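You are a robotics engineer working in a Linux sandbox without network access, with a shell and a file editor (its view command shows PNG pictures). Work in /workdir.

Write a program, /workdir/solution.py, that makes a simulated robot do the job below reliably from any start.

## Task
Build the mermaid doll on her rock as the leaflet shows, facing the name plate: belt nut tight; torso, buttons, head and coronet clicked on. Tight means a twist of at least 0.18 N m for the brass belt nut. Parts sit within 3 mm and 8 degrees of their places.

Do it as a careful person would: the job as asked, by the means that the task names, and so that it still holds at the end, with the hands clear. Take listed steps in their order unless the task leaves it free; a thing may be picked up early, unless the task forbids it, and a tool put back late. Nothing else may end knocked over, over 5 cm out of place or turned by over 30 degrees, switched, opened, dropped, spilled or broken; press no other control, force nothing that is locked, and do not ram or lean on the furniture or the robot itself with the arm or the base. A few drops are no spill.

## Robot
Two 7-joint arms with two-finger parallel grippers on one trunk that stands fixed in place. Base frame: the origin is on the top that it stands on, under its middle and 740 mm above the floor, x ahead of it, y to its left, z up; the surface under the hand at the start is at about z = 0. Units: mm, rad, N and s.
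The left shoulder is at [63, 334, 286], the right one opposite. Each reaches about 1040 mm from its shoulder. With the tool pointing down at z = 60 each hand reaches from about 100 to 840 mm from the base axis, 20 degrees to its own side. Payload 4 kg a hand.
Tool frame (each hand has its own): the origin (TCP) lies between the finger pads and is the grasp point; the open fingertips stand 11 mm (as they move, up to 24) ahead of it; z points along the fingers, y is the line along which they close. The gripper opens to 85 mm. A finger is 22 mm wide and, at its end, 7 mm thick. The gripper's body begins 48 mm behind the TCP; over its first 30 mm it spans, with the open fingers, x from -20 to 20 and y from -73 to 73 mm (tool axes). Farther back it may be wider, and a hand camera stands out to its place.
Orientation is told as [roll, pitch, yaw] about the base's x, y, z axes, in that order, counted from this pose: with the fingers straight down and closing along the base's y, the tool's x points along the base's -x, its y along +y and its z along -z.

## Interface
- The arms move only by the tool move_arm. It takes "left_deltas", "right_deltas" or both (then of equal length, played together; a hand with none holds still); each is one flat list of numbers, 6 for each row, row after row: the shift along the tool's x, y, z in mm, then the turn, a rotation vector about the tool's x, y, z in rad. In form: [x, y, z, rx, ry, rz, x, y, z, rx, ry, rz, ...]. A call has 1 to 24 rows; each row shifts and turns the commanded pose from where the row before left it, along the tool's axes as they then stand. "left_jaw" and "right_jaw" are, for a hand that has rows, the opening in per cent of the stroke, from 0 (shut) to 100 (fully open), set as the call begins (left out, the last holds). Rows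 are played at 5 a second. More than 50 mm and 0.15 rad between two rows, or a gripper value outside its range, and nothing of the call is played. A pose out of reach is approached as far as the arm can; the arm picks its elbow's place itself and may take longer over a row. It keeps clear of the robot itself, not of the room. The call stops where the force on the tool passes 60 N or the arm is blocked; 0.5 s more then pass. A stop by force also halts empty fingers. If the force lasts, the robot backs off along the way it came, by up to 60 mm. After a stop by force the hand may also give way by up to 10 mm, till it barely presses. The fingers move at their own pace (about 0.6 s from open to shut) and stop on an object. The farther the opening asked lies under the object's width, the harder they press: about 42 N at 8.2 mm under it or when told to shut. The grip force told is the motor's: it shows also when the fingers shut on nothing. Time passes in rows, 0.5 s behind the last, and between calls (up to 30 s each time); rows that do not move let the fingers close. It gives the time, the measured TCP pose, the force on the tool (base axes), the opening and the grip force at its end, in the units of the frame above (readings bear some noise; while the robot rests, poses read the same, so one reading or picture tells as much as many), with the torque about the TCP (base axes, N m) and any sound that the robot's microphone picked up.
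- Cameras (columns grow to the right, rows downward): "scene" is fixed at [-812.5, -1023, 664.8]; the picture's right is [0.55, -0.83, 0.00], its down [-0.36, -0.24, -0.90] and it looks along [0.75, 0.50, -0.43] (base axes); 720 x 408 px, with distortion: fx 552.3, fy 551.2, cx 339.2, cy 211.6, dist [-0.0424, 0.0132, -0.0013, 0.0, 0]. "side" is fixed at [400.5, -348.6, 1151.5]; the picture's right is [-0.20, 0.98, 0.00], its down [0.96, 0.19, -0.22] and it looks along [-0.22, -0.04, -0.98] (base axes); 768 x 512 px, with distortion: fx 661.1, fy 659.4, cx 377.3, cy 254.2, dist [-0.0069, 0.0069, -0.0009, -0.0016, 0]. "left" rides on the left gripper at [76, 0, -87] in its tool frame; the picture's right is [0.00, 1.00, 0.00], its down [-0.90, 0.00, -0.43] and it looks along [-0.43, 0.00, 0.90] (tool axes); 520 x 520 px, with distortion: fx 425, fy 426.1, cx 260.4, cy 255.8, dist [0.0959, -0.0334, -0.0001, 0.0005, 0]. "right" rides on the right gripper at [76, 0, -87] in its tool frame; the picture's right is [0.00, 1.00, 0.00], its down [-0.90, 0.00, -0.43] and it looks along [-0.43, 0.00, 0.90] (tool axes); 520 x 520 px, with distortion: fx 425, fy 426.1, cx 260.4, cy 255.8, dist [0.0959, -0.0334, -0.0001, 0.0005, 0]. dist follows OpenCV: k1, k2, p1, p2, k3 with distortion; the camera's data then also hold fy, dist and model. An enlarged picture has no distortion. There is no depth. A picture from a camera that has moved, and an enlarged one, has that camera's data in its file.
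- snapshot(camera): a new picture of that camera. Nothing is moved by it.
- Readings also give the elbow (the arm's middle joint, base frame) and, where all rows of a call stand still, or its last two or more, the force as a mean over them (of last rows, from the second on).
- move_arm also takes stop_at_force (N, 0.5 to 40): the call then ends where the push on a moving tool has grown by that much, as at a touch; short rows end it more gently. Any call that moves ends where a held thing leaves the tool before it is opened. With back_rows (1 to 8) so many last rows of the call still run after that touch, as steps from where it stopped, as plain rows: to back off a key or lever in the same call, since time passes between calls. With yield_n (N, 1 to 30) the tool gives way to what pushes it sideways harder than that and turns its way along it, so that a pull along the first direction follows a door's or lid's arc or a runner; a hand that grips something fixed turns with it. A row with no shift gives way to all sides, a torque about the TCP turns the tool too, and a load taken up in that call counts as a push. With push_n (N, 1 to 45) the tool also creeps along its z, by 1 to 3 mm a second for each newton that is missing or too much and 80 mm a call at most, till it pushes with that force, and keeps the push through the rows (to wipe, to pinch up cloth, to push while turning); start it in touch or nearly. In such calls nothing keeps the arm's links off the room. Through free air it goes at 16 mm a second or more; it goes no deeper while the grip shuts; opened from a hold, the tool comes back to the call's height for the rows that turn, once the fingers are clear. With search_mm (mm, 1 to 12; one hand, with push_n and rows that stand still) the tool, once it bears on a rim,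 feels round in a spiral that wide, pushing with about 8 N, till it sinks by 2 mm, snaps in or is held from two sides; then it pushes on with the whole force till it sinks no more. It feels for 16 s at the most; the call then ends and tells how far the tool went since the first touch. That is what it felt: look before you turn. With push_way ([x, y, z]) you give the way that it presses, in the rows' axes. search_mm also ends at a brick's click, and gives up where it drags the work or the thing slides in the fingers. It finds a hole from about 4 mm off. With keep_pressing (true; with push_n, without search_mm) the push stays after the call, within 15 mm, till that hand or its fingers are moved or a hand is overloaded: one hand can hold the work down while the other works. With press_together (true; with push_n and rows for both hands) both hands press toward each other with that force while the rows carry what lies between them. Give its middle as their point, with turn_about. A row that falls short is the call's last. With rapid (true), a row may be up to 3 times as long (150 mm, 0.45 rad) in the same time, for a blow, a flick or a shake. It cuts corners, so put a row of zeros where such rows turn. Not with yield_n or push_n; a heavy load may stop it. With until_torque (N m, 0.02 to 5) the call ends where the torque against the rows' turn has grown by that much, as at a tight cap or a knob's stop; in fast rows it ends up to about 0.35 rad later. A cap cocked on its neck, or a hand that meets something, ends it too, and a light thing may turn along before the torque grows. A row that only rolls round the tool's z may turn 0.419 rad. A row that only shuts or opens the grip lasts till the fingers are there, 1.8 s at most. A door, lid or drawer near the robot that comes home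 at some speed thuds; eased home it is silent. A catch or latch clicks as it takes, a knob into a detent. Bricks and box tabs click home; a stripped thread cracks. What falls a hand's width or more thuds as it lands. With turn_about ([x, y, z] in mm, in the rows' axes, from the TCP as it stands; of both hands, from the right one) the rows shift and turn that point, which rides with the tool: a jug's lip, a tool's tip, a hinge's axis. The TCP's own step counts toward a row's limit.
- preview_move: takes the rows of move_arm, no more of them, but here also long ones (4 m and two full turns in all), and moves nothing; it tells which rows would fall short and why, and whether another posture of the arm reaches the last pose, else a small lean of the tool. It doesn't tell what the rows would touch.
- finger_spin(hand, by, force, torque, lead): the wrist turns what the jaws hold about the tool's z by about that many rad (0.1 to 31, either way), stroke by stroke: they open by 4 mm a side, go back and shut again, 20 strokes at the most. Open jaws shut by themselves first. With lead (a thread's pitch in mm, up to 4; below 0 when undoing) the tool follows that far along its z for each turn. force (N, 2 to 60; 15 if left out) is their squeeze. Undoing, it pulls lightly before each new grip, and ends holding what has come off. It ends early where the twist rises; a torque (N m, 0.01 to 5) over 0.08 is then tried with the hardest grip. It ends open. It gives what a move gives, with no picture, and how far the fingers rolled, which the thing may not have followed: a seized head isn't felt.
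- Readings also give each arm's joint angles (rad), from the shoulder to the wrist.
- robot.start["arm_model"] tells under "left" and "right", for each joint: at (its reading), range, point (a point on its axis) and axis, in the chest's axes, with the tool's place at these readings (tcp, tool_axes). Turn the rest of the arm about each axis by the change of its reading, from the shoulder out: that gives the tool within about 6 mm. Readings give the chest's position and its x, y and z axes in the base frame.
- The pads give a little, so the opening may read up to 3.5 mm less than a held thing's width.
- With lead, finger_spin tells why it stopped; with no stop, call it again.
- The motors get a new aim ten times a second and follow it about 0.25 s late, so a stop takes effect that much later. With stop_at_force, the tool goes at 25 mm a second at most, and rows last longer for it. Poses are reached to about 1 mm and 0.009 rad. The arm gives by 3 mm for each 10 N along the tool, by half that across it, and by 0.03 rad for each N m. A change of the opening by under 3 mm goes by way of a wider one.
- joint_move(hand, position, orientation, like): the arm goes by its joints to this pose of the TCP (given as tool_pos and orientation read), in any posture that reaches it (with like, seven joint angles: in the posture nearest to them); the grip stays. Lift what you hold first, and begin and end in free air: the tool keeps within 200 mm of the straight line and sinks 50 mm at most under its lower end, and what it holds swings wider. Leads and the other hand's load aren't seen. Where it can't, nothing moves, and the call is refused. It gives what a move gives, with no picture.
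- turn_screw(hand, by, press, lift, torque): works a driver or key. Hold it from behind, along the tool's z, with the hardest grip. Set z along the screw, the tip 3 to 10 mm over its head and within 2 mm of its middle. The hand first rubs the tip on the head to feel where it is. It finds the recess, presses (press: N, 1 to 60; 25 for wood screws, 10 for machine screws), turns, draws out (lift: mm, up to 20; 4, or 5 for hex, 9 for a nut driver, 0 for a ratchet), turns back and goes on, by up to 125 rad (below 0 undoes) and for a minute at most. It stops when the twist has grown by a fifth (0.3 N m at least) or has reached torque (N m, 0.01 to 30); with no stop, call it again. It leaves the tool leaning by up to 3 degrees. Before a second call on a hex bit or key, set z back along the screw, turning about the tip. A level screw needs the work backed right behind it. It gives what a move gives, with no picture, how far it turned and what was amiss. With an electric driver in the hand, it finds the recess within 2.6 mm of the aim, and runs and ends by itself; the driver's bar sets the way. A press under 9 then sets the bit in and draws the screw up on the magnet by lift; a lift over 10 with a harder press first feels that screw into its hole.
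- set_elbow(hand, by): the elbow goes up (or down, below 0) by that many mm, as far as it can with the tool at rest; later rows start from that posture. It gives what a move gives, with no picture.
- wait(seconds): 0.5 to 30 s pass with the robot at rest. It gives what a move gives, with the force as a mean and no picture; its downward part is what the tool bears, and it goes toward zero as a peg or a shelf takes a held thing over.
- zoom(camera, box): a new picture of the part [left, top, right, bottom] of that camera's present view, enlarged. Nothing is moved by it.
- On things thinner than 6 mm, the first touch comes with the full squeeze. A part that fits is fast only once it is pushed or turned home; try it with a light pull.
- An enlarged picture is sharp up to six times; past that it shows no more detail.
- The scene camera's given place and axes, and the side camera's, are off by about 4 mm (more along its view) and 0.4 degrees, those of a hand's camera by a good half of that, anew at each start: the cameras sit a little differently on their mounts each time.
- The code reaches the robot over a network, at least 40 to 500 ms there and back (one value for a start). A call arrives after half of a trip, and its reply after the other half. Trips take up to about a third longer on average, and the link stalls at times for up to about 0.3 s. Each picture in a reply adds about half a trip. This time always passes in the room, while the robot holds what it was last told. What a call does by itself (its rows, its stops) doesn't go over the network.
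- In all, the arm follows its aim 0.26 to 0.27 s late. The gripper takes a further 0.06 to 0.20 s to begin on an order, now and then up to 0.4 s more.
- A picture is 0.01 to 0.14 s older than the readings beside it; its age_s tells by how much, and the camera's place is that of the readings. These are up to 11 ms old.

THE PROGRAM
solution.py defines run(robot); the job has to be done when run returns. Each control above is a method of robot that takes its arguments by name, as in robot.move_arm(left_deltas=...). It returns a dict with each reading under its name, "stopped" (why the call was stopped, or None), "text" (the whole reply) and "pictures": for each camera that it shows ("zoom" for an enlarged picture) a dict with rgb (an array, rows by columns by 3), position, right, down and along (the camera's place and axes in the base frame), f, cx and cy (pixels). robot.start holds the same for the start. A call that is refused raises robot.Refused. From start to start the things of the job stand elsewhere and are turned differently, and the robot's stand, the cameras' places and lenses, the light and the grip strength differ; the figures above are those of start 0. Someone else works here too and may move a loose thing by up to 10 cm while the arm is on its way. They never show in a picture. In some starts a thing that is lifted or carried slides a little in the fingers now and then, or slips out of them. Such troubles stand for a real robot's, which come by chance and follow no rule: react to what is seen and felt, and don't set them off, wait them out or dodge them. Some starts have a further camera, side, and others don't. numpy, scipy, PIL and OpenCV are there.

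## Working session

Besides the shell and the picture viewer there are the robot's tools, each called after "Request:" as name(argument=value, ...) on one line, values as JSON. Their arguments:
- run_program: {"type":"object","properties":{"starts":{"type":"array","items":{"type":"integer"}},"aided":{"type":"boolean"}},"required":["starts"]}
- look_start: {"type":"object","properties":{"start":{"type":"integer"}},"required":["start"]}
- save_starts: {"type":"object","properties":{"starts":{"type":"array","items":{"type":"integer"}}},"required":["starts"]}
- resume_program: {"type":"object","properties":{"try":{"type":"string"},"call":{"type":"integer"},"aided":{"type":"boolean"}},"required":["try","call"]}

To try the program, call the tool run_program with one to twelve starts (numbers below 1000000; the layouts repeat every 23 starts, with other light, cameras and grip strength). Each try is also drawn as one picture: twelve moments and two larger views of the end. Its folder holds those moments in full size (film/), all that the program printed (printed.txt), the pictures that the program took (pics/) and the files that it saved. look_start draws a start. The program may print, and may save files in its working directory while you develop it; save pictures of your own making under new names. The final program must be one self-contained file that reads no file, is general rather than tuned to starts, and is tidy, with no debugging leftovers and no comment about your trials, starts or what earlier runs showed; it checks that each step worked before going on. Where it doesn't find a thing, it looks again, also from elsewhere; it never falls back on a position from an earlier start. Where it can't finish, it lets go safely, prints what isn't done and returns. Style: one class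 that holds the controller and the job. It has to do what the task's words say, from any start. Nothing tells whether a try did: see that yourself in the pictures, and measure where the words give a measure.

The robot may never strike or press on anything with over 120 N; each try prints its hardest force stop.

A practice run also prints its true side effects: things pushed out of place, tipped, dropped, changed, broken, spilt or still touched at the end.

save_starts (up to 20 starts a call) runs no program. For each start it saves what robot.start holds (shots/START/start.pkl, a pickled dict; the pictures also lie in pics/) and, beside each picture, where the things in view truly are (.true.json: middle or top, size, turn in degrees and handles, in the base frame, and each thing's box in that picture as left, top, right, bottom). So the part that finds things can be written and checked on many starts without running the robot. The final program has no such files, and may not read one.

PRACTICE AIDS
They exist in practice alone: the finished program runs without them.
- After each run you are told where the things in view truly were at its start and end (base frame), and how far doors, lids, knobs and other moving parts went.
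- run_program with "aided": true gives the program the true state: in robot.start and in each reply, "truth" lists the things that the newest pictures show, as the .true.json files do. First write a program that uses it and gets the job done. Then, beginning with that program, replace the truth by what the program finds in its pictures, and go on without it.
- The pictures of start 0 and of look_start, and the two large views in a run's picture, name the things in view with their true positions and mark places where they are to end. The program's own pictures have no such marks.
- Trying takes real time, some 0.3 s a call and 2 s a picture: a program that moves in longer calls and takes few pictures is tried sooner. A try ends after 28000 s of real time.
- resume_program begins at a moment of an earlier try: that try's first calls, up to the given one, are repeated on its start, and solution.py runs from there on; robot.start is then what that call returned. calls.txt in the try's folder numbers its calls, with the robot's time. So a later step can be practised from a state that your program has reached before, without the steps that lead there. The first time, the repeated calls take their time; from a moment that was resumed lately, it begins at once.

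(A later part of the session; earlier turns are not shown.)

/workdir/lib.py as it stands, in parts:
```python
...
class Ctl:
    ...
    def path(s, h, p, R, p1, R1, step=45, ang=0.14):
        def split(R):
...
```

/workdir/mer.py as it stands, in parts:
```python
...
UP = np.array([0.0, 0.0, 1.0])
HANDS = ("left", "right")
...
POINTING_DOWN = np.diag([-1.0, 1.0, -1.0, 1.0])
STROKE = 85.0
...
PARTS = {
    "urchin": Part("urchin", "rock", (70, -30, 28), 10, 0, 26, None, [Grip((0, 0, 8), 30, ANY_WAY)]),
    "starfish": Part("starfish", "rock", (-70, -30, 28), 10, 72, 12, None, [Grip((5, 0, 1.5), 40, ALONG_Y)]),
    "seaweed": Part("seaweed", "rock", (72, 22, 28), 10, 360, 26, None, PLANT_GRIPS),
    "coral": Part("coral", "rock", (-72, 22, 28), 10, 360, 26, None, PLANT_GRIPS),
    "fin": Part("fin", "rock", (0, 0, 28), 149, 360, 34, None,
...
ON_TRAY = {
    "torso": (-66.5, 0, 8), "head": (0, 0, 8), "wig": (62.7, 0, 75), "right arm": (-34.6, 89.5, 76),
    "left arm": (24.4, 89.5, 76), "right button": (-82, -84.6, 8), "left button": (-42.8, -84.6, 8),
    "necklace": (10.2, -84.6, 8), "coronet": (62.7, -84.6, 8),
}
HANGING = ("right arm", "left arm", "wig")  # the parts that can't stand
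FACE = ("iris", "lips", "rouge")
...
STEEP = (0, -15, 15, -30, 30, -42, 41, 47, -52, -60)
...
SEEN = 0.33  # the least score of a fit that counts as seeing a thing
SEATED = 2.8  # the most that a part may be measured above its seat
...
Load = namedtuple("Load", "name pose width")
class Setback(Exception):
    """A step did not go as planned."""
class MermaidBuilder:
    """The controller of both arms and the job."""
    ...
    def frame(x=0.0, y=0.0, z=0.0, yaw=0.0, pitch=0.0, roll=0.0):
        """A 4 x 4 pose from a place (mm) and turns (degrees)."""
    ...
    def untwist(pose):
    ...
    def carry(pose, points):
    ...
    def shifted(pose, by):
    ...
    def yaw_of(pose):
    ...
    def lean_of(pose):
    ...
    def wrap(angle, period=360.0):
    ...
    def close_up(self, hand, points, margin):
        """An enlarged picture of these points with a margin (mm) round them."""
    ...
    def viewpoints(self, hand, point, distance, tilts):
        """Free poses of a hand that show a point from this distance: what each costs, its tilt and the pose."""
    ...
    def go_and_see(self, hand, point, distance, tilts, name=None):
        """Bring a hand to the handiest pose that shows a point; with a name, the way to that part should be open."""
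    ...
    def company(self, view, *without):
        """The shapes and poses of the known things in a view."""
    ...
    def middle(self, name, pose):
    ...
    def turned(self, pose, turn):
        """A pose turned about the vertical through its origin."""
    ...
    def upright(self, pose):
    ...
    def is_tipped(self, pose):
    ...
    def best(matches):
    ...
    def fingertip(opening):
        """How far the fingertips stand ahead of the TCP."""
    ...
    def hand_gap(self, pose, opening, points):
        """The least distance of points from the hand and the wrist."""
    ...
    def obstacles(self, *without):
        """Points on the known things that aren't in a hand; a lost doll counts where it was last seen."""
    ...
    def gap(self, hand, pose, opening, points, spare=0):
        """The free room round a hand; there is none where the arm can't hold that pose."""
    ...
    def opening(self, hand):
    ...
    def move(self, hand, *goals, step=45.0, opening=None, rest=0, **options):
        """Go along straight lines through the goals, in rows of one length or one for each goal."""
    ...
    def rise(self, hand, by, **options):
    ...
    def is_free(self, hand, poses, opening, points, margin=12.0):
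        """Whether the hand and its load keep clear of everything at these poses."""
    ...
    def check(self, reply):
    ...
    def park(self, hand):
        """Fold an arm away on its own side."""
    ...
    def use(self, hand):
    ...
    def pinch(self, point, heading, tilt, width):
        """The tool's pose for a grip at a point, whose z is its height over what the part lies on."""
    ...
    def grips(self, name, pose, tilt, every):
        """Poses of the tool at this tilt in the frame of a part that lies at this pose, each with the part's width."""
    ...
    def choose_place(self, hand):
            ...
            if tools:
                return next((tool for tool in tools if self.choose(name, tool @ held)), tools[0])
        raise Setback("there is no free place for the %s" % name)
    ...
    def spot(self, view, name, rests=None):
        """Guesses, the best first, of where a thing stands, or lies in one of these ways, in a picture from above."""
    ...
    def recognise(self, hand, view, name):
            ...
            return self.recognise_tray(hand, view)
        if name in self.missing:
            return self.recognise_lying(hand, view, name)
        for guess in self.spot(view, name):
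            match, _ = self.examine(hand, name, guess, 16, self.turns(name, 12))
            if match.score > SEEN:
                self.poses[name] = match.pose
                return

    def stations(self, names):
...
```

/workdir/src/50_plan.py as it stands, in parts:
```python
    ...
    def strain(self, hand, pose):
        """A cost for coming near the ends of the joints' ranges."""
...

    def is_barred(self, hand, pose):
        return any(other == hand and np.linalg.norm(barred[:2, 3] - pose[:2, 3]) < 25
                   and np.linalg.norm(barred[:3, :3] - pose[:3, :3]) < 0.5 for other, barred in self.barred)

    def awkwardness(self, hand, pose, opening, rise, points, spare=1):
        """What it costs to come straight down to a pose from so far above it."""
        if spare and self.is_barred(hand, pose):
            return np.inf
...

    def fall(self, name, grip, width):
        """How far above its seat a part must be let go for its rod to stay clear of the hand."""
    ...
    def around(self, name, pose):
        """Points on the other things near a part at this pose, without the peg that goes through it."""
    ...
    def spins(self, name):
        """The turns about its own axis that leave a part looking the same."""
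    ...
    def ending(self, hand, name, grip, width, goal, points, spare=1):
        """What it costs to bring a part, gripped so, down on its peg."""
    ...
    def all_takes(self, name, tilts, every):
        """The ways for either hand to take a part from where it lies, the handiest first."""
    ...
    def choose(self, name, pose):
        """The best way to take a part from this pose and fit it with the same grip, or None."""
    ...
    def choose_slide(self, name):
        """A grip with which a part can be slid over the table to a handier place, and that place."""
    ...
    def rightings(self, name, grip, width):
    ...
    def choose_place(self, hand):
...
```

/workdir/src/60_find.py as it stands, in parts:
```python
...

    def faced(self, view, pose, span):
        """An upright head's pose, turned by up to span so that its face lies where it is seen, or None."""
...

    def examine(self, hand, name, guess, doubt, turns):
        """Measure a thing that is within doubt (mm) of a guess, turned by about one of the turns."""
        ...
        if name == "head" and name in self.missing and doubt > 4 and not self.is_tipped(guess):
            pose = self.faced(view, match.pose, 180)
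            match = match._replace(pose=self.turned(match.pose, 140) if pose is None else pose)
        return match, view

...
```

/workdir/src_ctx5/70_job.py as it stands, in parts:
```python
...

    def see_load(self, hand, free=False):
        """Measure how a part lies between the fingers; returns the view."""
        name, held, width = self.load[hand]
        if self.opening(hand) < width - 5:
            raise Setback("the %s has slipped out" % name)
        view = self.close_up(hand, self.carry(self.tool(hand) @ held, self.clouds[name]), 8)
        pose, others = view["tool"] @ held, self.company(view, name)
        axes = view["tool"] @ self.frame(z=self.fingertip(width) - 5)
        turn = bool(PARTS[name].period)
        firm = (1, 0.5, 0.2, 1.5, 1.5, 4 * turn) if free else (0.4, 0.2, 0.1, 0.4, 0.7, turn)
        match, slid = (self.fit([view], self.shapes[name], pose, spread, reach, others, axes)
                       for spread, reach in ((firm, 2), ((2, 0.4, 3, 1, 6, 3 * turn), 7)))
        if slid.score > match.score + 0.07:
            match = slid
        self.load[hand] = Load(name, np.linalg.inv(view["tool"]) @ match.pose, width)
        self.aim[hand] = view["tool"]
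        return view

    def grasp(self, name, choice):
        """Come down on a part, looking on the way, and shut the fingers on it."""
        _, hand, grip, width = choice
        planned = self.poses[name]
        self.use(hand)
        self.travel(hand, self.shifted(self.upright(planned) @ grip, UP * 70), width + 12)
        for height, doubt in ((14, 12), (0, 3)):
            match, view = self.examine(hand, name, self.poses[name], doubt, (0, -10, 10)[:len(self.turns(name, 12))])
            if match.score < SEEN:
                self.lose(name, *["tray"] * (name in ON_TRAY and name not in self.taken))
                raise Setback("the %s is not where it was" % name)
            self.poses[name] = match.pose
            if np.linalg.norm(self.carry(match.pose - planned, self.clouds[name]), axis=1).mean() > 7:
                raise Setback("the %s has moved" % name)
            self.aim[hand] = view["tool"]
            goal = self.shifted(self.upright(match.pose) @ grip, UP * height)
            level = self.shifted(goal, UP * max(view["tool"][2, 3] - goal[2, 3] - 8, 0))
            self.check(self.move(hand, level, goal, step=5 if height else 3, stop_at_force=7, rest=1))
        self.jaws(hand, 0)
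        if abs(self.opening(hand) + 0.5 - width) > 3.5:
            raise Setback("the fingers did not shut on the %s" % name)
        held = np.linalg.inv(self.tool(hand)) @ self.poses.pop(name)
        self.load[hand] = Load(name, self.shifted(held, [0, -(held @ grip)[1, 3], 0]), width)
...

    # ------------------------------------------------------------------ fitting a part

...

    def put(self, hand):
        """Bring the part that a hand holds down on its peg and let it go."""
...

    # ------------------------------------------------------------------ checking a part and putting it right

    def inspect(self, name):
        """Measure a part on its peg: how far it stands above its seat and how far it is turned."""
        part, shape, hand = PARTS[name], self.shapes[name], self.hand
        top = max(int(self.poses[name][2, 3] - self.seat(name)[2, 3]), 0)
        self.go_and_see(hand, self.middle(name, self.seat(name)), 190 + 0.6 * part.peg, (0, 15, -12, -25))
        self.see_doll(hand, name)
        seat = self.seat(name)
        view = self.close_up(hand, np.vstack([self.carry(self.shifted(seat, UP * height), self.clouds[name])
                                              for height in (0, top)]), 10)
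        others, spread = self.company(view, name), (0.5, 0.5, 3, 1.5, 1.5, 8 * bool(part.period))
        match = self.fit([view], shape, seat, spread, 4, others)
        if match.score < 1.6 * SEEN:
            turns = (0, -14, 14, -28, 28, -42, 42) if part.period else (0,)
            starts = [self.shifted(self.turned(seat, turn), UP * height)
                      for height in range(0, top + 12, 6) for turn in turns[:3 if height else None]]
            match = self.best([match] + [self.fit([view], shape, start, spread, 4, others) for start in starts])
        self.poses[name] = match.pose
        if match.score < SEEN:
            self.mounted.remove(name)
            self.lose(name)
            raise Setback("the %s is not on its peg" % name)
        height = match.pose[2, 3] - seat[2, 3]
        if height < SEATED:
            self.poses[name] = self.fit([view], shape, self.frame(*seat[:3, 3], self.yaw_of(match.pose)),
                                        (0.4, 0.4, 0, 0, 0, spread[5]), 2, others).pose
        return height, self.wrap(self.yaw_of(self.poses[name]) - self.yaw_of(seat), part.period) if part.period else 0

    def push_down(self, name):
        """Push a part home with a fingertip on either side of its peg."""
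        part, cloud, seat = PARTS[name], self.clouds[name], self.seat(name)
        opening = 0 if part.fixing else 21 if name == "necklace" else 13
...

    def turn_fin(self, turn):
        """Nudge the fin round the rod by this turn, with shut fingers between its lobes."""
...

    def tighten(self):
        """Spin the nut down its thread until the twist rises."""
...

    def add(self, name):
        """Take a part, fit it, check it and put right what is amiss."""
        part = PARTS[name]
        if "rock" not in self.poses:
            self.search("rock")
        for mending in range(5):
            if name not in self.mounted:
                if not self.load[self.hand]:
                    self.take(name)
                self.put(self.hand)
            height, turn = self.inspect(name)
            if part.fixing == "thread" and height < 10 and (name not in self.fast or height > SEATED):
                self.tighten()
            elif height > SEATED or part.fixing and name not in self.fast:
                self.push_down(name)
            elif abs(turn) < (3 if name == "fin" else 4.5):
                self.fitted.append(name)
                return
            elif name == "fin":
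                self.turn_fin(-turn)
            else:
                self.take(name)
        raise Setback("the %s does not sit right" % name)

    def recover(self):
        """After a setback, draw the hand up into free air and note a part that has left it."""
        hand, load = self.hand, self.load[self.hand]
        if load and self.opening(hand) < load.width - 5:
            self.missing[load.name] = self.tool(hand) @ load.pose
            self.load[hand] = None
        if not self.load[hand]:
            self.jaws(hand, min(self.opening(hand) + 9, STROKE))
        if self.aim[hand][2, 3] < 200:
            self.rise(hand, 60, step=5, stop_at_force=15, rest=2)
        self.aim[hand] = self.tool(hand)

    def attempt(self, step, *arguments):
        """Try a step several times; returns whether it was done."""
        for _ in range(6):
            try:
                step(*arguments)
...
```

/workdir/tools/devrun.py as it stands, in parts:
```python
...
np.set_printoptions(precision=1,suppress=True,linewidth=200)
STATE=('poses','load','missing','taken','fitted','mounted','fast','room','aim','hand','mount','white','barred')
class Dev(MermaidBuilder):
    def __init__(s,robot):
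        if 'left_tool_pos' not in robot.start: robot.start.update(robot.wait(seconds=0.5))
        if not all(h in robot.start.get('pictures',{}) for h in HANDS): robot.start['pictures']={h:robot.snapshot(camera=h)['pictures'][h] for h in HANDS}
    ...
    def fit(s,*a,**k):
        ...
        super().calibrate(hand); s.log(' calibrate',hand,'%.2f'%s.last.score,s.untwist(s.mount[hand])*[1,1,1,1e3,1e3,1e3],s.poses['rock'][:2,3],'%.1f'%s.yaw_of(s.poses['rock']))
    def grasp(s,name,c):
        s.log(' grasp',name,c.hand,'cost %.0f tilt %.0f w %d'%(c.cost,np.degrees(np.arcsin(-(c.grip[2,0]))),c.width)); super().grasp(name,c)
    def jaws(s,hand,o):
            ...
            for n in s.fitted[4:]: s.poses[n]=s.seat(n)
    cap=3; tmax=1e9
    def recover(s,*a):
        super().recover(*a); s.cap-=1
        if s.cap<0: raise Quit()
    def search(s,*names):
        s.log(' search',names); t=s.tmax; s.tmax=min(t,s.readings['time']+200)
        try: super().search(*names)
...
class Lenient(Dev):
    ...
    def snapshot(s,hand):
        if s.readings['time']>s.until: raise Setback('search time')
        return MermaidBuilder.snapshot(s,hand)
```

```bash
cd /workdir && python3 - <<'EOF'
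import re
p='src/70_job.py'
s=open(p).read()
def between(a,b,new):
    global s
    i=s.index(a); j=s.index(b,i+1) if b else len(s)
    s=s[:i]+new+s[j:]

between('    def see_load(','    # ------------------------------------------------------------------ fitting a part','''    def see_load(self, hand, free=False):
        """Measure how a part lies between the fingers; returns the view."""
        name, held, width = self.load[hand]
        if self.opening(hand) < width - 5:
            raise Setback("the %s has slipped out" % name)
        view = self.close_up(hand, self.carry(self.tool(hand) @ held, self.clouds[name]), 8)
        pose, others = view["tool"] @ held, self.company(view, name)
        axes = view["tool"] @ self.frame(z=self.fingertip(width) - 5)
        turn = bool(PARTS[name].period) or abs(held[2, 2]) < 0.8
        firm = (1, 0.5, 0.2, 1.5, 1.5, 4 * turn) if free else (0.4, 0.2, 0.1, 0.4, 0.7, turn)
        match, slid = (self.fit([view], self.shapes[name], pose, spread, reach, others, axes)
                       for spread, reach in ((firm, 2), ((2, 0.4, 3, 1, 6, 3 * turn), 7)))
        pose = slid.pose if slid.score > match.score + 0.07 else match.pose
        if name == "head":
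            pose = self.faced(view, pose, 12, pose)
        self.load[hand] = Load(name, np.linalg.inv(view["tool"]) @ pose, width)
        self.aim[hand] = view["tool"]
        return view

    def grasp(self, name, choice, squeeze=STROKE):
        """Come down on a part, looking on the way, and shut the fingers to so far under its width."""
        _, hand, grip, width = choice
        planned, pads = self.poses[name], self.frame(z=self.fingertip(width) - 4)
        tool = (planned if self.is_tipped(planned) else self.upright(planned)) @ grip
        self.use(hand)
        self.travel(hand, self.shifted(tool, UP * 70), width + 12)
        for height, doubt in ((14, 12), (0, 3)):
            turns = (0, -10, 10) if PARTS[name].period or self.is_tipped(planned) else (0,)
            match, view = self.examine(hand, name, self.poses[name], doubt, turns)
            if match.score < SEEN:
                self.lose(name, *["tray"] * (name in ON_TRAY and name not in self.taken))
                raise Setback("the %s is not where it was" % name)
            self.poses[name], self.aim[hand] = match.pose, view["tool"]
            if np.linalg.norm(self.carry(match.pose - planned, self.clouds[name]), axis=1).mean() > 7:
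                raise Setback("the %s has moved" % name)
            change, place = match.pose @ np.linalg.inv(planned), (tool @ pads)[:3, 3]
            goal = self.turned(tool @ pads, self.yaw_of(change)) @ np.linalg.inv(pads)
            goal = self.shifted(goal, self.carry(change, place) - place + UP * height)
            level = self.shifted(goal, UP * max(view["tool"][2, 3] - goal[2, 3] - 8, 0))
            if self.move(hand, level, goal, step=5 if height else 3, stop_at_force=7, rest=1)["stopped"]:
                self.barred.append((hand, tool))
                raise Setback("the fingers met something on their way to the %s" % name)
        self.jaws(hand, width - squeeze)
        if abs(self.opening(hand) + 0.5 - width) > 3.5:
            self.barred.append((hand, tool))
            raise Setback("the fingers did not shut on the %s" % name)
        held = np.linalg.inv(self.tool(hand)) @ self.poses[name]
        self.load[hand] = Load(name, self.shifted(held, [0, -(held @ grip)[1, 3], 0]), width)
        self.taken.add(name)
        self.lose(name)
        self.see_load(hand, free=True)

    def lift(self, name, choice):
        self.grasp(name, choice)
        self.check(self.rise(choice.hand, 18, step=3, stop_at_force=12))
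        self.check(self.rise(choice.hand, 55 - min(self.clouds[name][:, 2].min(), 0) / 2, step=20))

    def let_go(self, hand, rise, back=0):
        """Open the fingers a little, draw them back and then up; returns where the part was let go."""
        name, held, _ = self.load[hand]
        pose = self.tool(hand) @ held
        self.jaws(hand, self.opening(hand) + 8)
        self.load[hand], self.poses[name] = None, pose
        away = self.aim[hand] @ self.frame(z=-back)
        self.check(self.move(hand, self.shifted(away, UP * (5 if back else 20)), self.shifted(away, UP * max(rise, 25)),
                             step=(6, 25)))
        return pose

    def leave(self, hand, back=0):
        """Let a part go on the table; unless it stands there, it will have to be looked for."""
        name = self.load[hand].name
        pose = self.let_go(hand, 70, back)
        if self.is_tipped(pose) or pose[2, 3] > 5:
            self.lose(name)
        else:
            self.poses[name] = self.frame(*pose[:2, 3], 0, self.yaw_of(pose))

    def set_down(self, hand):
        """Put the part that a hand holds on a free spot of the table."""
        self.see_load(hand)
        tool = self.choose_place(hand)
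        self.travel(hand, self.shifted(tool, UP * 45))
        self.move(hand, self.shifted(tool, UP * 7), self.shifted(tool, -UP), step=(5, 1.2), stop_at_force=3)
        self.leave(hand, 40)

    def slide(self, name):
        """Shift a part that stands on the table, just clear of it, to where it is easier to take, if that can be."""
        if self.is_tipped(self.poses[name]) or self.poses[name][2, 3] > 3:
            return False
        choice, place = self.choose_slide(name)
        if choice is None:
            return False
        shift, hand = place[:3, 3] - self.poses[name][:3, 3], choice.hand
        self.grasp(name, choice, 3)
        start = self.aim[hand]
        self.check(self.move(hand, self.shifted(start, UP * 3), self.shifted(start, shift + UP * 3), step=(2, 5),
                             stop_at_force=8))
        self.rise(hand, -3.5, step=1, stop_at_force=3)
        self.leave(hand)
        return True

    def move_out(self, name):
        """Take a part in any way and set it down on a free spot, as upright as can be, if it can be taken."""
        found = [(choice.cost + way[0], k, choice) for k, choice in enumerate(self.all_takes(name, STEEP, True))
                 for way in self.rightings(name, choice.grip, choice.width)[:1]]
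        if found:
            self.lift(name, min(found)[2])
            self.set_down(self.hand)
        return bool(found)

    def make_room(self, name):
        """Slide the nearest loose part away from this one, if there is one that can be slid."""
        near = sorted((np.linalg.norm(pose[:2, 3] - self.poses[name][:2, 3]), other)
                      for other, pose in self.poses.items() if other in PARTS and other not in (name, *self.mounted))
        return any(self.slide(other) for distance, other in near if distance < 110)

    def take(self, name):
        """Get a part into a hand, with a grip in which it can be fitted."""
        for turn in range(5):
            if name in ON_TRAY and name not in self.taken and "tray" not in self.poses:
                self.search("tray")
            if name not in self.poses:
                self.search(name)
            choice = self.choose(name, self.poses[name])
            if (choice is None or choice.cost > 36 and turn == 0) and self.slide(name):
                continue
            if choice:
                return self.lift(name, choice)
            if not (self.move_out(name) or self.make_room(name)):
                break
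        raise Setback("there is no free grip on the %s" % name)

''')

between('    def put(self, hand):','    # ------------------------------------------------------------------ checking a part','''    def clear_height(self, name):
        """How far above its seat a held part is clear of its peg and of the doll round it."""
        seat, points = self.seat(name), self.obstacles()
        top = points[np.linalg.norm(points[:, :2] - seat[:2, 3], axis=1) < 60, 2].max()
        return max(top - seat[2, 3] - self.clouds[name][:, 2].min(), PARTS[name].peg) + 12

    def put(self, hand):
        """Bring the part that a hand holds down on its peg and let it go."""
        name, held, width = self.load[hand]
        part, grip, seat = PARTS[name], np.linalg.inv(held), self.seat(name)
        points, now = self.around(name, seat), np.linalg.inv(self.aim[hand])
        cost, _, spin = min((self.ending(hand, name, spin @ grip, width, seat, points, 0)
                             + 1.2 * np.linalg.norm(self.untwist(now @ seat @ spin @ grip)[3:]), k, spin)
                            for k, spin in enumerate(self.spins(name)))
        if cost == np.inf:
            self.set_down(hand)
            raise Setback("the %s can't be fitted with this grip" % name)
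        fall, tool, clear = self.fall(name, grip, width), seat @ spin @ grip, self.clear_height(name)
        self.use(hand)
        if self.lean_of(tool @ POINTING_DOWN) > 42:
            self.go_and_see(hand, self.carry(seat, UP * part.peg), 260, (0, -12, -25))
        else:
            self.travel(hand, self.shifted(tool, UP * max(self.sight_height(name, tool), clear + 3)))
        self.see_doll(hand)
        self.see_peg(hand, name)
        goal, self.clicked = self.seat(name) @ spin, False
        if self.lean_of(tool @ POINTING_DOWN) > 42:
            self.travel(hand, self.shifted(goal @ grip, UP * (clear + 20)))
        self.check(self.move(hand, self.shifted(goal @ grip, UP * clear), step=18, rest=3))
        self.see_load(hand)
        tool = self.shifted(goal, UP * (part.peg + 3)) @ np.linalg.inv(self.load[hand].pose)
        way = self.aim[hand][2, 3] - tool[2, 3]
        self.check(self.move(hand, self.shifted(tool, UP * max(way - 4, 3)), self.shifted(tool, UP * 3), tool,
                             step=(3, 5, 1.5), stop_at_force=7, rest=3))
        if part.fixing == "thread":
            enough = 9
        elif part.peg > 20:
            enough = 4.5 + min(fall, 10)
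        else:
            enough = max(part.peg - 5, 0.55 * part.peg)
        self.insert(hand, self.shifted(goal, UP * fall), part.peg - fall, enough)
        if part.fixing == "click":
            self.press(hand, name)
        self.mounted.append(name)
        self.let_go(hand, part.peg - fall + 25)

''')

between('    def inspect(self, name):','    def push_down(','''    def inspect(self, name):
        """Measure a part on its peg: how far it stands above its seat and how far it is turned."""
        part, shape, hand = PARTS[name], self.shapes[name], self.hand
        top = int(np.clip(self.poses[name][2, 3] - self.seat(name)[2, 3], 0, part.peg))
        self.go_and_see(hand, self.middle(name, self.seat(name)), 190 + 0.6 * part.peg, (0, 15, -12, -25))
        self.see_doll(hand, name)
        seat = self.seat(name)
        view = self.close_up(hand, np.vstack([self.carry(self.shifted(seat, UP * height), self.clouds[name])
                                              for height in (0, top)]), 10)
        others, spread = self.company(view, name), (0.5, 0.5, 3, 1.5, 1.5, 8 * bool(part.period))
        low = self.frame(*seat[:3, 3], self.yaw_of(self.poses[name]))
        match = self.fit([view], shape, low, spread, 4, others)
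        if match.score < 1.6 * SEEN:
            turns = (0, -14, 14, -28, 28, -42, 42) if part.period else (0,)
            starts = [self.shifted(self.turned(low, turn), UP * height)
                      for height in range(0, top + 12, 6) for turn in turns[:3 if height else None]]
            match = self.best([match] + [self.fit([view], shape, start, spread, 4, others) for start in starts])
        self.poses[name] = match.pose
        if match.score < SEEN:
            self.lose(name)
            raise Setback("the %s is not on its peg" % name)
        height = match.pose[2, 3] - seat[2, 3]
        if height < SEATED:
            self.poses[name] = self.fit([view], shape, self.frame(*seat[:3, 3], self.yaw_of(match.pose)),
                                        (0.4, 0.4, 0, 0, 0, spread[5]), 2, others).pose
        if name == "head":
            self.poses[name] = self.faced(view, self.poses[name], 24, self.poses[name])
        return height, self.wrap(self.yaw_of(self.poses[name]) - self.yaw_of(seat), part.period) if part.period else 0

''')

between('    def turn_fin(','    def tighten(','''    def turn_part(self, name, turn):
        """Grip a part on its peg and turn it, as far as it goes easily."""
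        choice = self.choose(name, self.poses[name])
        if choice is None:
            raise Setback("there is no free grip on the %s" % name)
        hand, goal = choice.hand, self.turned(self.poses[name], turn)
        self.grasp(name, choice, 4)
        grip = np.linalg.inv(self.load[hand].pose)
        pose = self.aim[hand] @ self.load[hand].pose
        turn = self.wrap(self.yaw_of(goal) - self.yaw_of(pose))
        arc = [self.turned(pose, step) @ grip for step in np.linspace(0, turn, 5 + int(abs(turn) / 3))[1:]]
        self.move(hand, *arc, until_torque=0.15, rest=2)
        self.mounted.append(name)
        self.let_go(hand, PARTS[name].peg + 25)

    def turn_fin(self, turn):
        """Nudge the fin round the rod by this turn, with shut fingers between its lobes."""
        pose, seat = self.poses["fin"], self.seat("fin")
        hand, tip = self.choose_poke("fin", (0, -66, 3), 0, [pose, seat], clear=2.5)
        for slack in np.sign(turn) * np.arange(0, 25, 0.5):
            x, y, z = self.carry(np.linalg.inv(self.frame(yaw=slack) @ tip), self.clouds["fin"]).T
            if ((np.abs(x) < 11.3) & (np.abs(y) < 7.3) & (z < self.fingertip(0))).any():
                break
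        self.use(hand)
        self.travel(hand, self.shifted(pose @ tip, UP * 45), 0)
        self.check(self.move(hand, pose @ tip, step=4, stop_at_force=6, rest=1))
        arc = [self.turned(pose, step) @ tip for step in np.linspace(0, turn + slack, 6)[1:]]
        self.move(hand, *arc, step=1.5, stop_at_force=6, rest=2)
        self.poses["fin"] = self.turned(pose, turn)
        self.check(self.move(hand, seat @ tip, self.shifted(seat @ tip, UP * 45), step=(3, 10)))

''')

between('    def add(self, name):',None,'''    def add(self, name):
        """Take a part, fit it, check it and put right what is amiss."""
        part = PARTS[name]
        if "rock" not in self.poses:
            self.search("rock")
        for mending in range(6):
            if name not in self.mounted:
                if not self.load[self.hand]:
                    self.take(name)
                self.put(self.hand)
            height, turn = self.inspect(name)
            if part.fixing == "thread" and height < 10 and (name not in self.fast or height > SEATED):
                self.tighten()
            elif height > SEATED or part.fixing and name not in self.fast and mending < 2:
                self.push_down(name)
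            elif abs(turn) < (7 if mending > 2 else 3.5 if name == "fin" else 4.5):
                self.fitted.append(name)
                return
            elif name == "fin":
                self.turn_fin(-turn)
            else:
                self.turn_part(name, -turn)
        raise Setback("the %s does not sit right" % name)

    # ------------------------------------------------------------------ the job

    def note_fall(self, hand):
        """Note where a part that has left the fingers may be: on its peg, back on its post, or fallen."""
        name, held, _ = self.load[hand]
        pose, self.load[hand] = self.tool(hand) @ held, None
        if PARTS[name].host in self.poses and np.linalg.norm((pose - self.seat(name))[:2, 3]) < 6:
            self.poses[name] = pose
            self.mounted.append(name)
        elif name in HANGING and np.linalg.norm(pose - self.missing[name]) < 12:
            self.poses[name] = self.missing[name]
        else:
            self.missing[name] = pose

    def recover(self):
        """After a setback, note a part that has left the fingers and draw the hand up into free air."""
        hand, load = self.hand, self.load[self.hand]
        if load and self.opening(hand) < load.width - 5:
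            self.note_fall(hand)
        if not self.load[hand]:
            self.jaws(hand, self.opening(hand) + 9)
        self.aim[hand] = self.tool(hand)
        if self.aim[hand][2, 3] < 80 or not self.is_free(hand, [self.aim[hand]], self.opening(hand), self.obstacles(), 25):
            self.rise(hand, 60, step=5, stop_at_force=15, rest=2)

    def attempt(self, step, *arguments):
        """Try a step several times; returns whether it was done."""
        for _ in range(10):
            try:
                step(*arguments)
                return True
            except Setback as setback:
                print("Setback: %s." % setback)
                self.recover()
        return False

    def finish(self):
        """Set down what is still held and fold both arms away."""
        if self.load[self.hand]:
            self.set_down(self.hand)
        for hand in sorted(HANDS, key=lambda hand: hand != self.hand):
            self.park(hand)

    def build(self):
        if self.attempt(self.survey):
            for name in PARTS:
                if not self.attempt(self.add, name):
                    break
        self.attempt(self.finish)
        left = [name for name in PARTS if name not in self.fitted]
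        print("Not done: %s." % ", ".join(left) if left else "The mermaid is built.")


def run(robot):
    MermaidBuilder(robot).build()
''')
open(p,'w').write(s)

p='src/60_find.py'; s=open(p).read()
between('    def faced(','    def examine(','''    def faced(self, view, pose, span, otherwise):
        """A head's pose, turned on its axis by up to span so that its face lies where it is seen, if it is seen."""
        face, skull = ([piece for piece in self.shapes["head"] if (piece["colour"] in FACE) == kind]
                       for kind in (True, False))
        others = self.company(view, "head") + [(skull, pose)]
        match = self.best(self.fit([view], face, pose @ self.frame(yaw=turn), (0.2, 0.2, 0.2, 0, 0, 8), 2, others)
                          for turn in range(-span, span + 1, 12))
        turn = self.yaw_of(np.linalg.inv(pose) @ match.pose)
        return pose @ self.frame(yaw=turn) if match.score > SEEN else otherwise

''')
s=s.replace('''            pose = self.faced(view, match.pose, 180)
            match = match._replace(pose=self.turned(match.pose, 140) if pose is None else pose)
''','''            match = match._replace(pose=self.faced(view, match.pose, 180, self.turned(match.pose, 140)))
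''')
open(p,'w').write(s)

p='src/50_plan.py'; s=open(p).read()
between('    def is_barred(','    def fall(','''    def failures(self, hand, pose):
        """How often a hand has failed to get to about this pose."""
        return sum(other == hand and np.linalg.norm(failed[:2, 3] - pose[:2, 3]) < 25
                   and np.linalg.norm(failed[:3, :3] - pose[:3, :3]) < 0.5 for other, failed in self.failed)

    def awkwardness(self, hand, pose, opening, rise, points, spare=1):
        """What it costs to come straight down to a pose from so far above it."""
        least = np.inf
        for height in np.linspace(0, rise, 2 + int(rise / 45)):
            least = min(least, self.gap(hand, self.shifted(pose, UP * height), opening, points, spare))
            if least < (2.3 if spare else -2):
                return np.inf
        return 60 / max(least, 0.3) + self.strain(hand, pose) + 15 * self.failures(hand, pose)

''')
open(p,'w').write(s)
EOF
sed -i 's/self\.barred/self.failed/g; s/self\.is_barred(/self.failures(/g' src/*.py && sed -i "s/'barred'/'failed'/" tools/devrun.py && grep -n "barred\|faced(" src/*.py tools/*.py dev.py; python3 build.py && python3 -c "import mer" && cat tools/layouts.py tools/offline.py
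```

```text
src/60_find.py:57:    def faced(self, view, pose, span, otherwise):
src/60_find.py:80:            match = match._replace(pose=self.faced(view, match.pose, 180, self.turned(match.pose, 140)))
src/70_job.py:18:            pose = self.faced(view, pose, 12, pose)
src/70_job.py:295:            self.poses[name] = self.faced(view, self.poses[name], 24, self.poses[name])
import sys; sys.path.insert(0,'/workdir')
from mer import *
import glob,json,pickle,os
NAMES={'white sea urchin':'urchin','orange starfish':'starfish','felt seaweed':'seaweed','red coral':'coral','pink tail fin':'fin','yellow hip frill':'frill','brass belt nut':'nut','display rock':'rock','red yarn wig':'wig','doll torso':'torso','pearl necklace':'necklace','right doll arm':'right arm','left doll arm':'left arm'}
class Fake:
    start={h+k:[0.,0,0] for h in HANDS for k in ('_tool_pos','_orientation')}
    class Refused(Exception): pass
def truth_of(s):
    T={}
    for f in glob.glob(f'/workdir/shots/{s%23}/**/*.true.json',recursive=True):
        d=json.load(open(f)); d=d if isinstance(d,list) else d.get('things',d)
        for t in d: T[t['name']]=t
    return list(T.values())
def poses_from(M,truth):
    P={}
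    for t in truth:
        n=NAMES.get(t['name'],t['name'])
        if n not in M.clouds: continue
        pts=np.vstack([p['points'] for p in M.shapes[n]]); mid=(pts.min(0)+pts.max(0))/2
        if n=='rock': mid=np.array([0,0,88.])
        F=M.frame(*t['centre'],t['yaw'])@M.frame(*-mid)
        if abs(F[2,3])<2: F[2,3]=0
        P[n]=F
    return P
def layout(M,s):
    P=poses_from(M,truth_of(s))
    P['tray']=P['necklace']@M.frame(*-np.array(ON_TRAY['necklace'])); P['tray'][2,3]=0
    for n,p in ON_TRAY.items(): P[n]=P['tray']@M.frame(*p)
    return P
def full_layout(M,s):
    P=layout(M,s)
    for f in glob.glob('/workdir/runs/015_start*/shots.pkl'):
        if int(f.split('start')[1].split('/')[0])%23==s%23: P.update({k:v for k,v in poses_from(M,pickle.load(open(f,'rb'))[1]).items() if k not in P})
    return P
if __name__=='__main__':
    import time
    M=MermaidBuilder(Fake)
    for s in map(int,sys.argv[1:]):
        M.poses=full_layout(M,s); M.room=M.poses['rock']; t0=time.time(); row=[]
        def txt(c): return f"{c.hand[0].upper()}{np.degrees(np.arcsin(-(c.grip[2,0]))):.0f}{'v' if c.width==67 else ''}/{c.cost:.0f}".replace('-0','').replace('L0','L').replace('R0','R')
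        for n,p in list(PARTS.items())[:int(os.environ.get('N',20))]:
            if n not in M.poses: row.append(n+' ?'); M.poses[n]=M.seat(n); continue
            c=M.choose(n,M.poses[n]); pre=''
            if not c or c.cost>36:
                c2,P=M.choose_slide(n)
                if c2: pre='SLIDE %s %.0f>'%(txt(c2),np.linalg.norm(P[:2,3]-M.poses[n][:2,3])); M.hand=c2.hand; c=M.choose(n,P)
            if c: M.hand=c.hand; row.append(f"{n.replace('right ','r').replace('left ','l')[:3]}:{pre}{txt(c)}")
            else: row.append(n.upper()+'!!')
            M.poses[n]=M.seat(n)
        print(s,' '.join(row),'%.0fs'%(time.time()-t0),flush=True)
import sys; sys.path.insert(0,'/workdir'); sys.path.insert(0,'/workdir/tools')
from layouts import *
import time
np.set_printoptions(precision=1,suppress=True,linewidth=200)
STARTS=[100,101,102,103,104,105,106,107,112,114,115,117]
M=MermaidBuilder(Fake)
def view_of(sh):
    d=dict(sh['picture']); d['rgb']=cv2.imdecode(d['rgb'],1); M.readings[sh['hand']+'_opening']=sh['opening']
    v=M.make_view(sh['hand'],d); v['tag']=sh['tag']; v['who']=sh['hand']; v['name']=sh['tag']; return v
def load(s,keep=False):
    shots,T=pickle.load(open(f'/workdir/runs/015_start{s}/shots.pkl','rb'))
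    if not keep: M.white={}; M.mount={h:np.eye(4) for h in HANDS}
    P=layout(M,s); P.update({k:v for k,v in poses_from(M,T).items() if k not in P}); return [view_of(sh) for sh in shots],P
def show(v,size=400):
    return cv2.resize(np.clip(v['rgb']*170,0,255).astype(np.uint8)[...,::-1],(size,size),interpolation=cv2.INTER_AREA)
def overlay(v,things,size=400,others=(),crop=None,text=None):
    im=np.clip(v['rgb']*170,0,255).astype(np.uint8)[...,::-1].copy(); o=np.zeros(2)
    if crop is not None:
        c,r=crop; o=c-r; k=size/(2*r); im=cv2.warpAffine(im,np.array([[k,0,-k*o[0]],[0,k,-k*o[1]]]),(size,size),flags=cv2.INTER_CUBIC)
    else: k=size/im.shape[1]; im=cv2.resize(im,None,fx=k,fy=k,interpolation=cv2.INTER_AREA); o=o+0.5/k-0.5
    for i,(p,T) in enumerate(things):
        for u in M.outline(v,p,T,[t for j,t in enumerate(things) if j!=i]+list(others))['pixels']:
            cv2.circle(im,tuple(np.round((u-o)*k*16).astype(int)),12,(0,255,0),-1,cv2.LINE_AA,4)
    cv2.putText(im,text or v.get('name',''),(3,12),0,0.45,(0,255,255),1)
    return im
def sheet(ims,n,out='/tmp/g.png'):
    ims=list(ims)
    while len(ims)%n: ims.append(np.zeros_like(ims[0]))
    cv2.imwrite(out,np.vstack([np.hstack(ims[i:i+n]) for i in range(0,len(ims),n)]))
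```

```bash
cd /workdir && python3 - <<'EOF'
p='src/70_job.py'; s=open(p).read()
s=s.replace('''        """Note where a part that has left the fingers may be: on its peg, back on its post, or fallen."""''','''        """Note where a part that has left the fingers may be: on its peg, or somewhere under the hand."""''')
s=s.replace('''        elif name in HANGING and np.linalg.norm(pose - self.missing[name]) < 12:
            self.poses[name] = self.missing[name]
''','')
s=s.replace('''        self.aim[hand] = self.tool(hand)
        if self.aim[hand][2, 3] < 80 or not self.is_free(hand, [self.aim[hand]], self.opening(hand), self.obstacles(), 25):
''','''        here = self.aim[hand] = self.tool(hand)
        if here[2, 3] < 80 or not self.is_free(hand, [here], self.opening(hand), self.obstacles(), 25):
''')
s=s.replace('''            except Setback as setback:
                print("Setback''','''            except (Setback, self.robot.Refused) as setback:
                print("Setback''')
open(p,'w').write(s)
p='src/60_find.py'; s=open(p).read()
s=s.replace('''        if name in self.missing:
            return self.recognise_lying(hand, view, name)
        for guess in self.spot(view, name):
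            match, _ = self.examine(hand, name, guess, 16, self.turns(name, 12))
            if match.score > SEEN:
                self.poses[name] = match.pose
                return
''','''        if name in HANGING and "tray" in self.poses:
            guesses, turns = [self.poses["tray"] @ self.frame(*ON_TRAY[name])], (0, -12, 12)
        else:
            guesses, turns = [] if name in self.missing else self.spot(view, name), self.turns(name, 12)
        for guess in guesses:
            match, _ = self.examine(hand, name, guess, 16, turns)
            if match.score > SEEN:
                self.poses[name] = match.pose
                return
        if name in self.missing:
            self.recognise_lying(hand, view, name)
''')
open(p,'w').write(s)
p='src/50_plan.py'; s=open(p).read()
s=s.replace('''                return next((tool for tool in tools if self.choose(name, tool @ held)), tools[0])''','''                return next((tool for tool in tools if "rock" in self.poses and self.choose(name, tool @ held)), tools[0])''')
open(p,'w').write(s)

p='tools/devrun.py'; s=open(p).read()
s=s.replace("""    def grasp(s,name,c):
        s.log(' grasp',name,c.hand,'cost %.0f tilt %.0f w %d'%(c.cost,np.degrees(np.arcsin(-(c.grip[2,0]))),c.width)); super().grasp(name,c)""","""    def grasp(s,name,c,*a):
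        s.log(' grasp',name,c.hand,'cost %.0f tilt %.0f w %d lean %.0f'%(c.cost,np.degrees(np.arcsin(-((s.poses[name]@c.grip)[2,0]))),c.width,s.lean_of(s.poses[name])),*a); super().grasp(name,c,*a)
    def set_down(s,hand):
        n=s.load[hand].name; s.log(' SET_DOWN',n); super().set_down(hand); P=s.poses.get(n,s.missing[n]); s.log(' set',P[:3,3],'lean %.0f'%s.lean_of(P),n in s.poses)
    def slide(s,name):
        r=super().slide(name); s.log(' SLIDE',name,r); return r
    def turn_part(s,name,t): s.log(' TURN_PART',name,'%.1f'%t); super().turn_part(name,t)
    def recognise_lying(s,hand,view,name):
        t=time.process_time(); k=view['k']; super().recognise_lying(hand,view,name); P=s.poses.get(name)
        s.log(' LYING #%d-%d'%(k,s.k),name,'none' if P is None else '%s lean %.0f'%(s.middle(name,P),s.lean_of(P)),np.array(s.scores)*100,'cpu %.0f'%(time.process_time()-t),s.told(name))
    def told(s,name):
        from layouts import NAMES
        return [(t['centre'],t['yaw'],t.get('size')) for k,t in s.truth.items() if NAMES.get(k,k)==name]""")
s=s.replace("""    cap=3; tmax=1e9
""","""    cap=3; tmax=1e9
    def survey(s):
        if not s.fitted: super().survey()
    def attempt(s,step,*a):
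        return True if a and a[0] in s.fitted else super().attempt(step,*a)
""")
open(p,'w').write(s)
EOF
cat > tools/exp2.py <<'EOF'
"""Partial jobs and drop tests; the plan is chosen by the start's first reading."""
from devrun import *
import glob
def which(robot):
    best=[]
    for f in glob.glob('/workdir/shots/*/start.pkl'):
        d=pickle.load(open(f,'rb')); best.append((np.linalg.norm(np.array(d['left_tool_pos'])-robot.start['left_tool_pos'])+np.linalg.norm(np.array(d['right_tool_pos'])-robot.start['right_tool_pos']),int(f.split('/')[-2])))
    return min(best)[1]
SHORT={n.replace('right ','r').replace('left ','l').split()[0]:n for n in PARTS}
class Exp(Lenient):
    plans={}; limit=1300; dropping=None
    def build(s):
        k=which(s.robot); plan=s.plans[k].split(); s.log('PLAN',k,plan); s.rng=np.random.default_rng(k+s.seed)
        s.attempt(s.survey)
        for word in plan:
            name=SHORT[word.strip('!-')]; s.dropping=word.count('!'); s.only=word.endswith('-'); s.inspections=0; ok=False
            if s.readings['time']>s.limit: print('no time for',word); break
            s.deadline=s.readings['time']+420
            for k in range(6+s.dropping):
                try: s.add(name); ok=True; break
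                except Setback as e:
                    s.log('Setback:',e); MermaidBuilder.recover(s)
                    if 'ONLY' in str(e): ok=True; break
                    if 'ENOUGH' in str(e) or 'search time' in str(e) or s.readings['time']>s.deadline: break
            if s.load[s.hand]:
                try: s.set_down(s.hand)
                except Setback as e: s.log('Setback:',e); MermaidBuilder.recover(s)
            if s.load[s.hand]: s.jaws(s.hand,85); s.load[s.hand]=None
            if not ok:
                print('FAILED',name); s.log('FAILED',name)
                if name in ('torso','head') and name not in s.mounted: break
            if name in ('coronet',) and s.extra: s.pictures()
        for h in HANDS: s.attempt(s.park,h)
    seed=0
    def lower(s,*a):
        if s.readings['time']>s.deadline: raise Setback('ENOUGH time')
        return super().lower(*a)
    def search(s,*names):
        s.log(' search',names); s.until=s.readings['time']+(200 if s.tag=='survey' else 110); MermaidBuilder.search(s,*names)
    def put(s,hand):
        name=s.load[hand].name
        if s.dropping:
            s.dropping-=1
            a,b=s.missing[name][:3,3],s.poses['rock'][:3,3]; share=s.rng.uniform(0.1,0.8); p=a+(b-a)*share; p[2]=0
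            z=s.rng.uniform(130,280); way=(b-a)*[1,1,0]; way*=40/np.linalg.norm(way)
            V=[(3*np.linalg.norm(s.untwist(np.linalg.inv(s.aim[hand])@P)[3:])+c,k,P) for k,(c,t,P) in enumerate(s.viewpoints(hand,p,z+110,(0,-12,-25)))]
            P=min(V)[2]; P=s.shifted(P,np.r_[p[:2]-P[:2,3],0]) if s.gap(hand,s.shifted(P,np.r_[p[:2]-P[:2,3],0]),60,s.obstacles(),1)>20 else P
            s.travel(hand,P); ok=s.is_free(hand,[s.shifted(P,way)],60,s.obstacles(),15)
            s.log(' DROP',name,'at',P[:3,3],ok)
            s.move(hand,s.shifted(P,way*ok),step=14,opening=s.opening(hand)+6,rest=1); s.jaws(hand,0)
            raise Setback('dropped on purpose')
        if s.only:
            s.set_down(hand); raise Setback('ONLY')
        super().put(hand)
EOF
cat > solution.py <<'EOF'
import sys; sys.path.insert(0,'/workdir/tools')
from exp2 import *
UPPER='torso rarm larm rbutton lbutton necklace head wig coronet'
Exp.plans={1:UPPER,2:UPPER,
 6:'starfish seaweed! coral! urchin! fin!',
 9:'starfish purple! blue! teal! green! frill!',
 18:'starfish nut!- torso! rarm! larm!',
 10:'starfish torso rbutton!- lbutton!- necklace! head!',
 16:'starfish torso head wig! coronet!',
 8:'seaweed coral starfish! urchin! fin! purple!'}
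def run(robot): go(robot,Exp,cap=50)
EOF
python3 build.py && python3 -c "import mer" && ls shots && time python3 tools/layouts.py 1 2 6 9 18 8; awk 'length>120' mer.py | cut -c1-60
```

```text
0
1
10
11
12
13
14
15
16
17
18
19
2
20
21
22
3
4
5
6
7
8
9
1 urc:L/5 sta:R/10 sea:L/20 cor:L12/14 fin:R-26/28 pur:R-26/15 blu:L/8 tea:L/4 gre:L/5 fri:L/5 nut:L/4 TORSO!! rar:L/11 lar:L/11 rbu:L/7 lbu:L/7 nec:L/10 hea:L-12/13 wig:L/8 cor:L/4 16s
2 urc:R12/19 sta:L-12/19 sea:R12/29 cor:L-26/24 fin:SLIDE L-12v/18 50>R34/30 pur:R24/16 blu:R12/15 tea:R12/15 gre:R12/15 fri:R/9 nut:R/8 TORSO!! rar:R/13 lar:R/11 rbu:R/11 lbu:R/7 nec:R/10 hea:R-12/13 wig:R/7 cor:R/4 27s
6 urc:L/9 sta:SLIDE L39/37 50>R-12/20 sea:R24/27 cor:R-12/13 fin:R-26/24 pur:L/12 blu:L/5 tea:L/4 gre:L/5 fri:L/4 nut:L/4 TORSO!! rar:L/11 lar:L/11 rbu:L/7 lbu:L/7 nec:L/10 hea:L-12/13 wig:L/7 cor:L/4 17s
9 urc:L/5 sta:SLIDE L34/23 50>R-12/18 sea:L/18 cor:L12/14 fin:R-26/28 pur:R-26/15 blu:L/8 tea:L/4 gre:L/5 fri:L/4 nut:L/4 TORSO!! rar:L/11 lar:L/11 rbu:L/7 lbu:L/7 nec:L/10 hea:L-12/13 wig:L/7 cor:L/4 14s
18 urc:L/5 sta:SLIDE L39/30 50>R-12/19 sea:L/18 cor:L12/14 fin:R-26/31 pur:R-26/13 blu:L/8 tea:L/4 gre:L/4 fri:L/4 nut:L/4 TORSO!! rar:L/11 lar:L/11 rbu:L/7 lbu:L/7 nec:L/10 hea:L-12/13 wig:L/7 cor:L/4 16s
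8 urc:R12/19 sta:L-12/20 sea:SLIDE L12/12 90>R12/34 cor:SLIDE L24/19 50>L-12/20 fin:SLIDE L/5 50>R34/34 pur:R12/15 blu:R12/15 tea:R12/14 gre:R12/15 fri:R/9 nut:R/10 TORSO!! rar:R/13 lar:R/12 rbu:R/12 lbu:R/7 nec:R/10 hea:R-12/14 wig:R/8 cor:R/4 39s
        half = np.array([corner for box in self.hand_boxes(o
                                               for name, pos
                cost = choice.cost + endings[key] + 0.02 * s
        return min(self.room_gap(own), cKDTree(own[:, :2]).q
                return next((tool for tool in tools if "rock
            match = self.best(self.fit([close], shape, rough
            stands = [pose for cost, _, pose in self.viewpoi
real	2m12.805s
user	2m12.656s
sys	0m0.150s
```

```bash
cd /workdir && cat > /tmp/t.py <<'EOF'
import sys; sys.path.insert(0,'/workdir/tools')
from layouts import *
np.set_printoptions(precision=1,suppress=True,linewidth=200)
M=MermaidBuilder(Fake); M.poses=full_layout(M,1); M.room=M.poses['rock']
c=M.clouds['torso']
for z in range(0,58,4):
    q=c[(c[:,2]>=z)&(c[:,2]<z+4)&(abs(c[:,0])<11)]; print(z,q[:,1].min().round(1),q[:,1].max().round(1),end=' | ')
print()
for tilt in (0,-12,12):
    tool=M.pinch((0,-0.5,42),0,tilt,29.5); print(tilt,M.hand_gap(tool,29.5,c))
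print(list(M.grips('torso',M.poses['torso'],0,True)).__len__())
EOF
python3 /tmp/t.py; grep -n -A6 '"torso": \[' src_ctx5/03_shapes.py; grep -n '"torso": Part' -A1 src_ctx5/04_parts.py; grep -h "jaws 0" <(for r in 1 2 7 17 9 4; do awk '/== torso/{s=1} /== right arm/{s=0} s' runs/025_start$r/log.txt; done)
```

```text
0 -11.6 11.6 | 4 -11.8 11.8 | 8 -12.3 12.3 | 12 -12.5 12.5 | 16 -12.8 12.8 | 20 -13.2 13.3 | 24 -13.5 13.6 | 28 -14.0 13.8 | 32 -16.2 14.1 | 36 -16.1 14.3 | 40 -14.6 14.6 | 44 -14.4 14.4 | 48 -14.4 14.4 | 52 -11.7 12.1 | 56 -7.2 7.2 | 
0 -0.8407592245865985
-12 -0.9605123223693788
12 -0.9605123223693788
0
42:    "torso": [("skin", "lathe", 0, 0, 0.8, [13.6, 0, 14.5, 3, 17.6, 32, 18.2, 40, 18, 50, 13.7, 54.3, 8, 55.6]),
43-              ("skin", "lathe", 0, 0, 1, [7.5, 54, 7.2, 63.9]),
44-              ("skin", "mirror", "box", 15, 32.2, -5.2, 5.2, 36.7, 43.5),
45-              ("brass", "mirror", "box", 25.7, 30.4, -2.4, 2.4, 43, 60.8),
46-              ("wood", "lathe", 0, 0, 1, [3.8, 62, 3.8, 78.4, 3.2, 79.6]),
47-              ("purple", "mirror", "egg", 10, -13.2, 35.7, 7, 2.5, 5.5, 16)],
48-    "right arm": _ARM,
26:    "torso": Part("torso", "rock", (0, 0, 158), 19, 360, 12, "click", [Grip((0, -0.5, 42), 29.5, ALONG_Y)]),
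27-    "right arm": Part("right arm", "torso", (-28, 0, 42.2), 17.5, 360, 26, None, [Grip((-3, 0, 5), 16, ALONG_Y)]),
[381 1052s]  jaws 0: w 28.9 grip 38 dz -0.5 [0.2 0.7 0.1]
[397 1055s]  jaws 0: w 29.1 grip 41 dz -0.1 [ 1.7 -0.3  1. ]
[429 1082s]  jaws 0: w 29.3 grip 36 dz 1.4 [ 0.2 -0.7  0.7]
[416 1018s]  jaws 0: w 28.8 grip 31 dz -0.6 [-0.2  1.1 -0.2]
[376 1009s]  jaws 0: w 29.0 grip 26 dz -0.6 [ 0.4 -0.6  0.5]
[402 1009s]  jaws 0: w 28.8 grip 30 dz -0.1 [-0.6 -0.8 -0.8]
```

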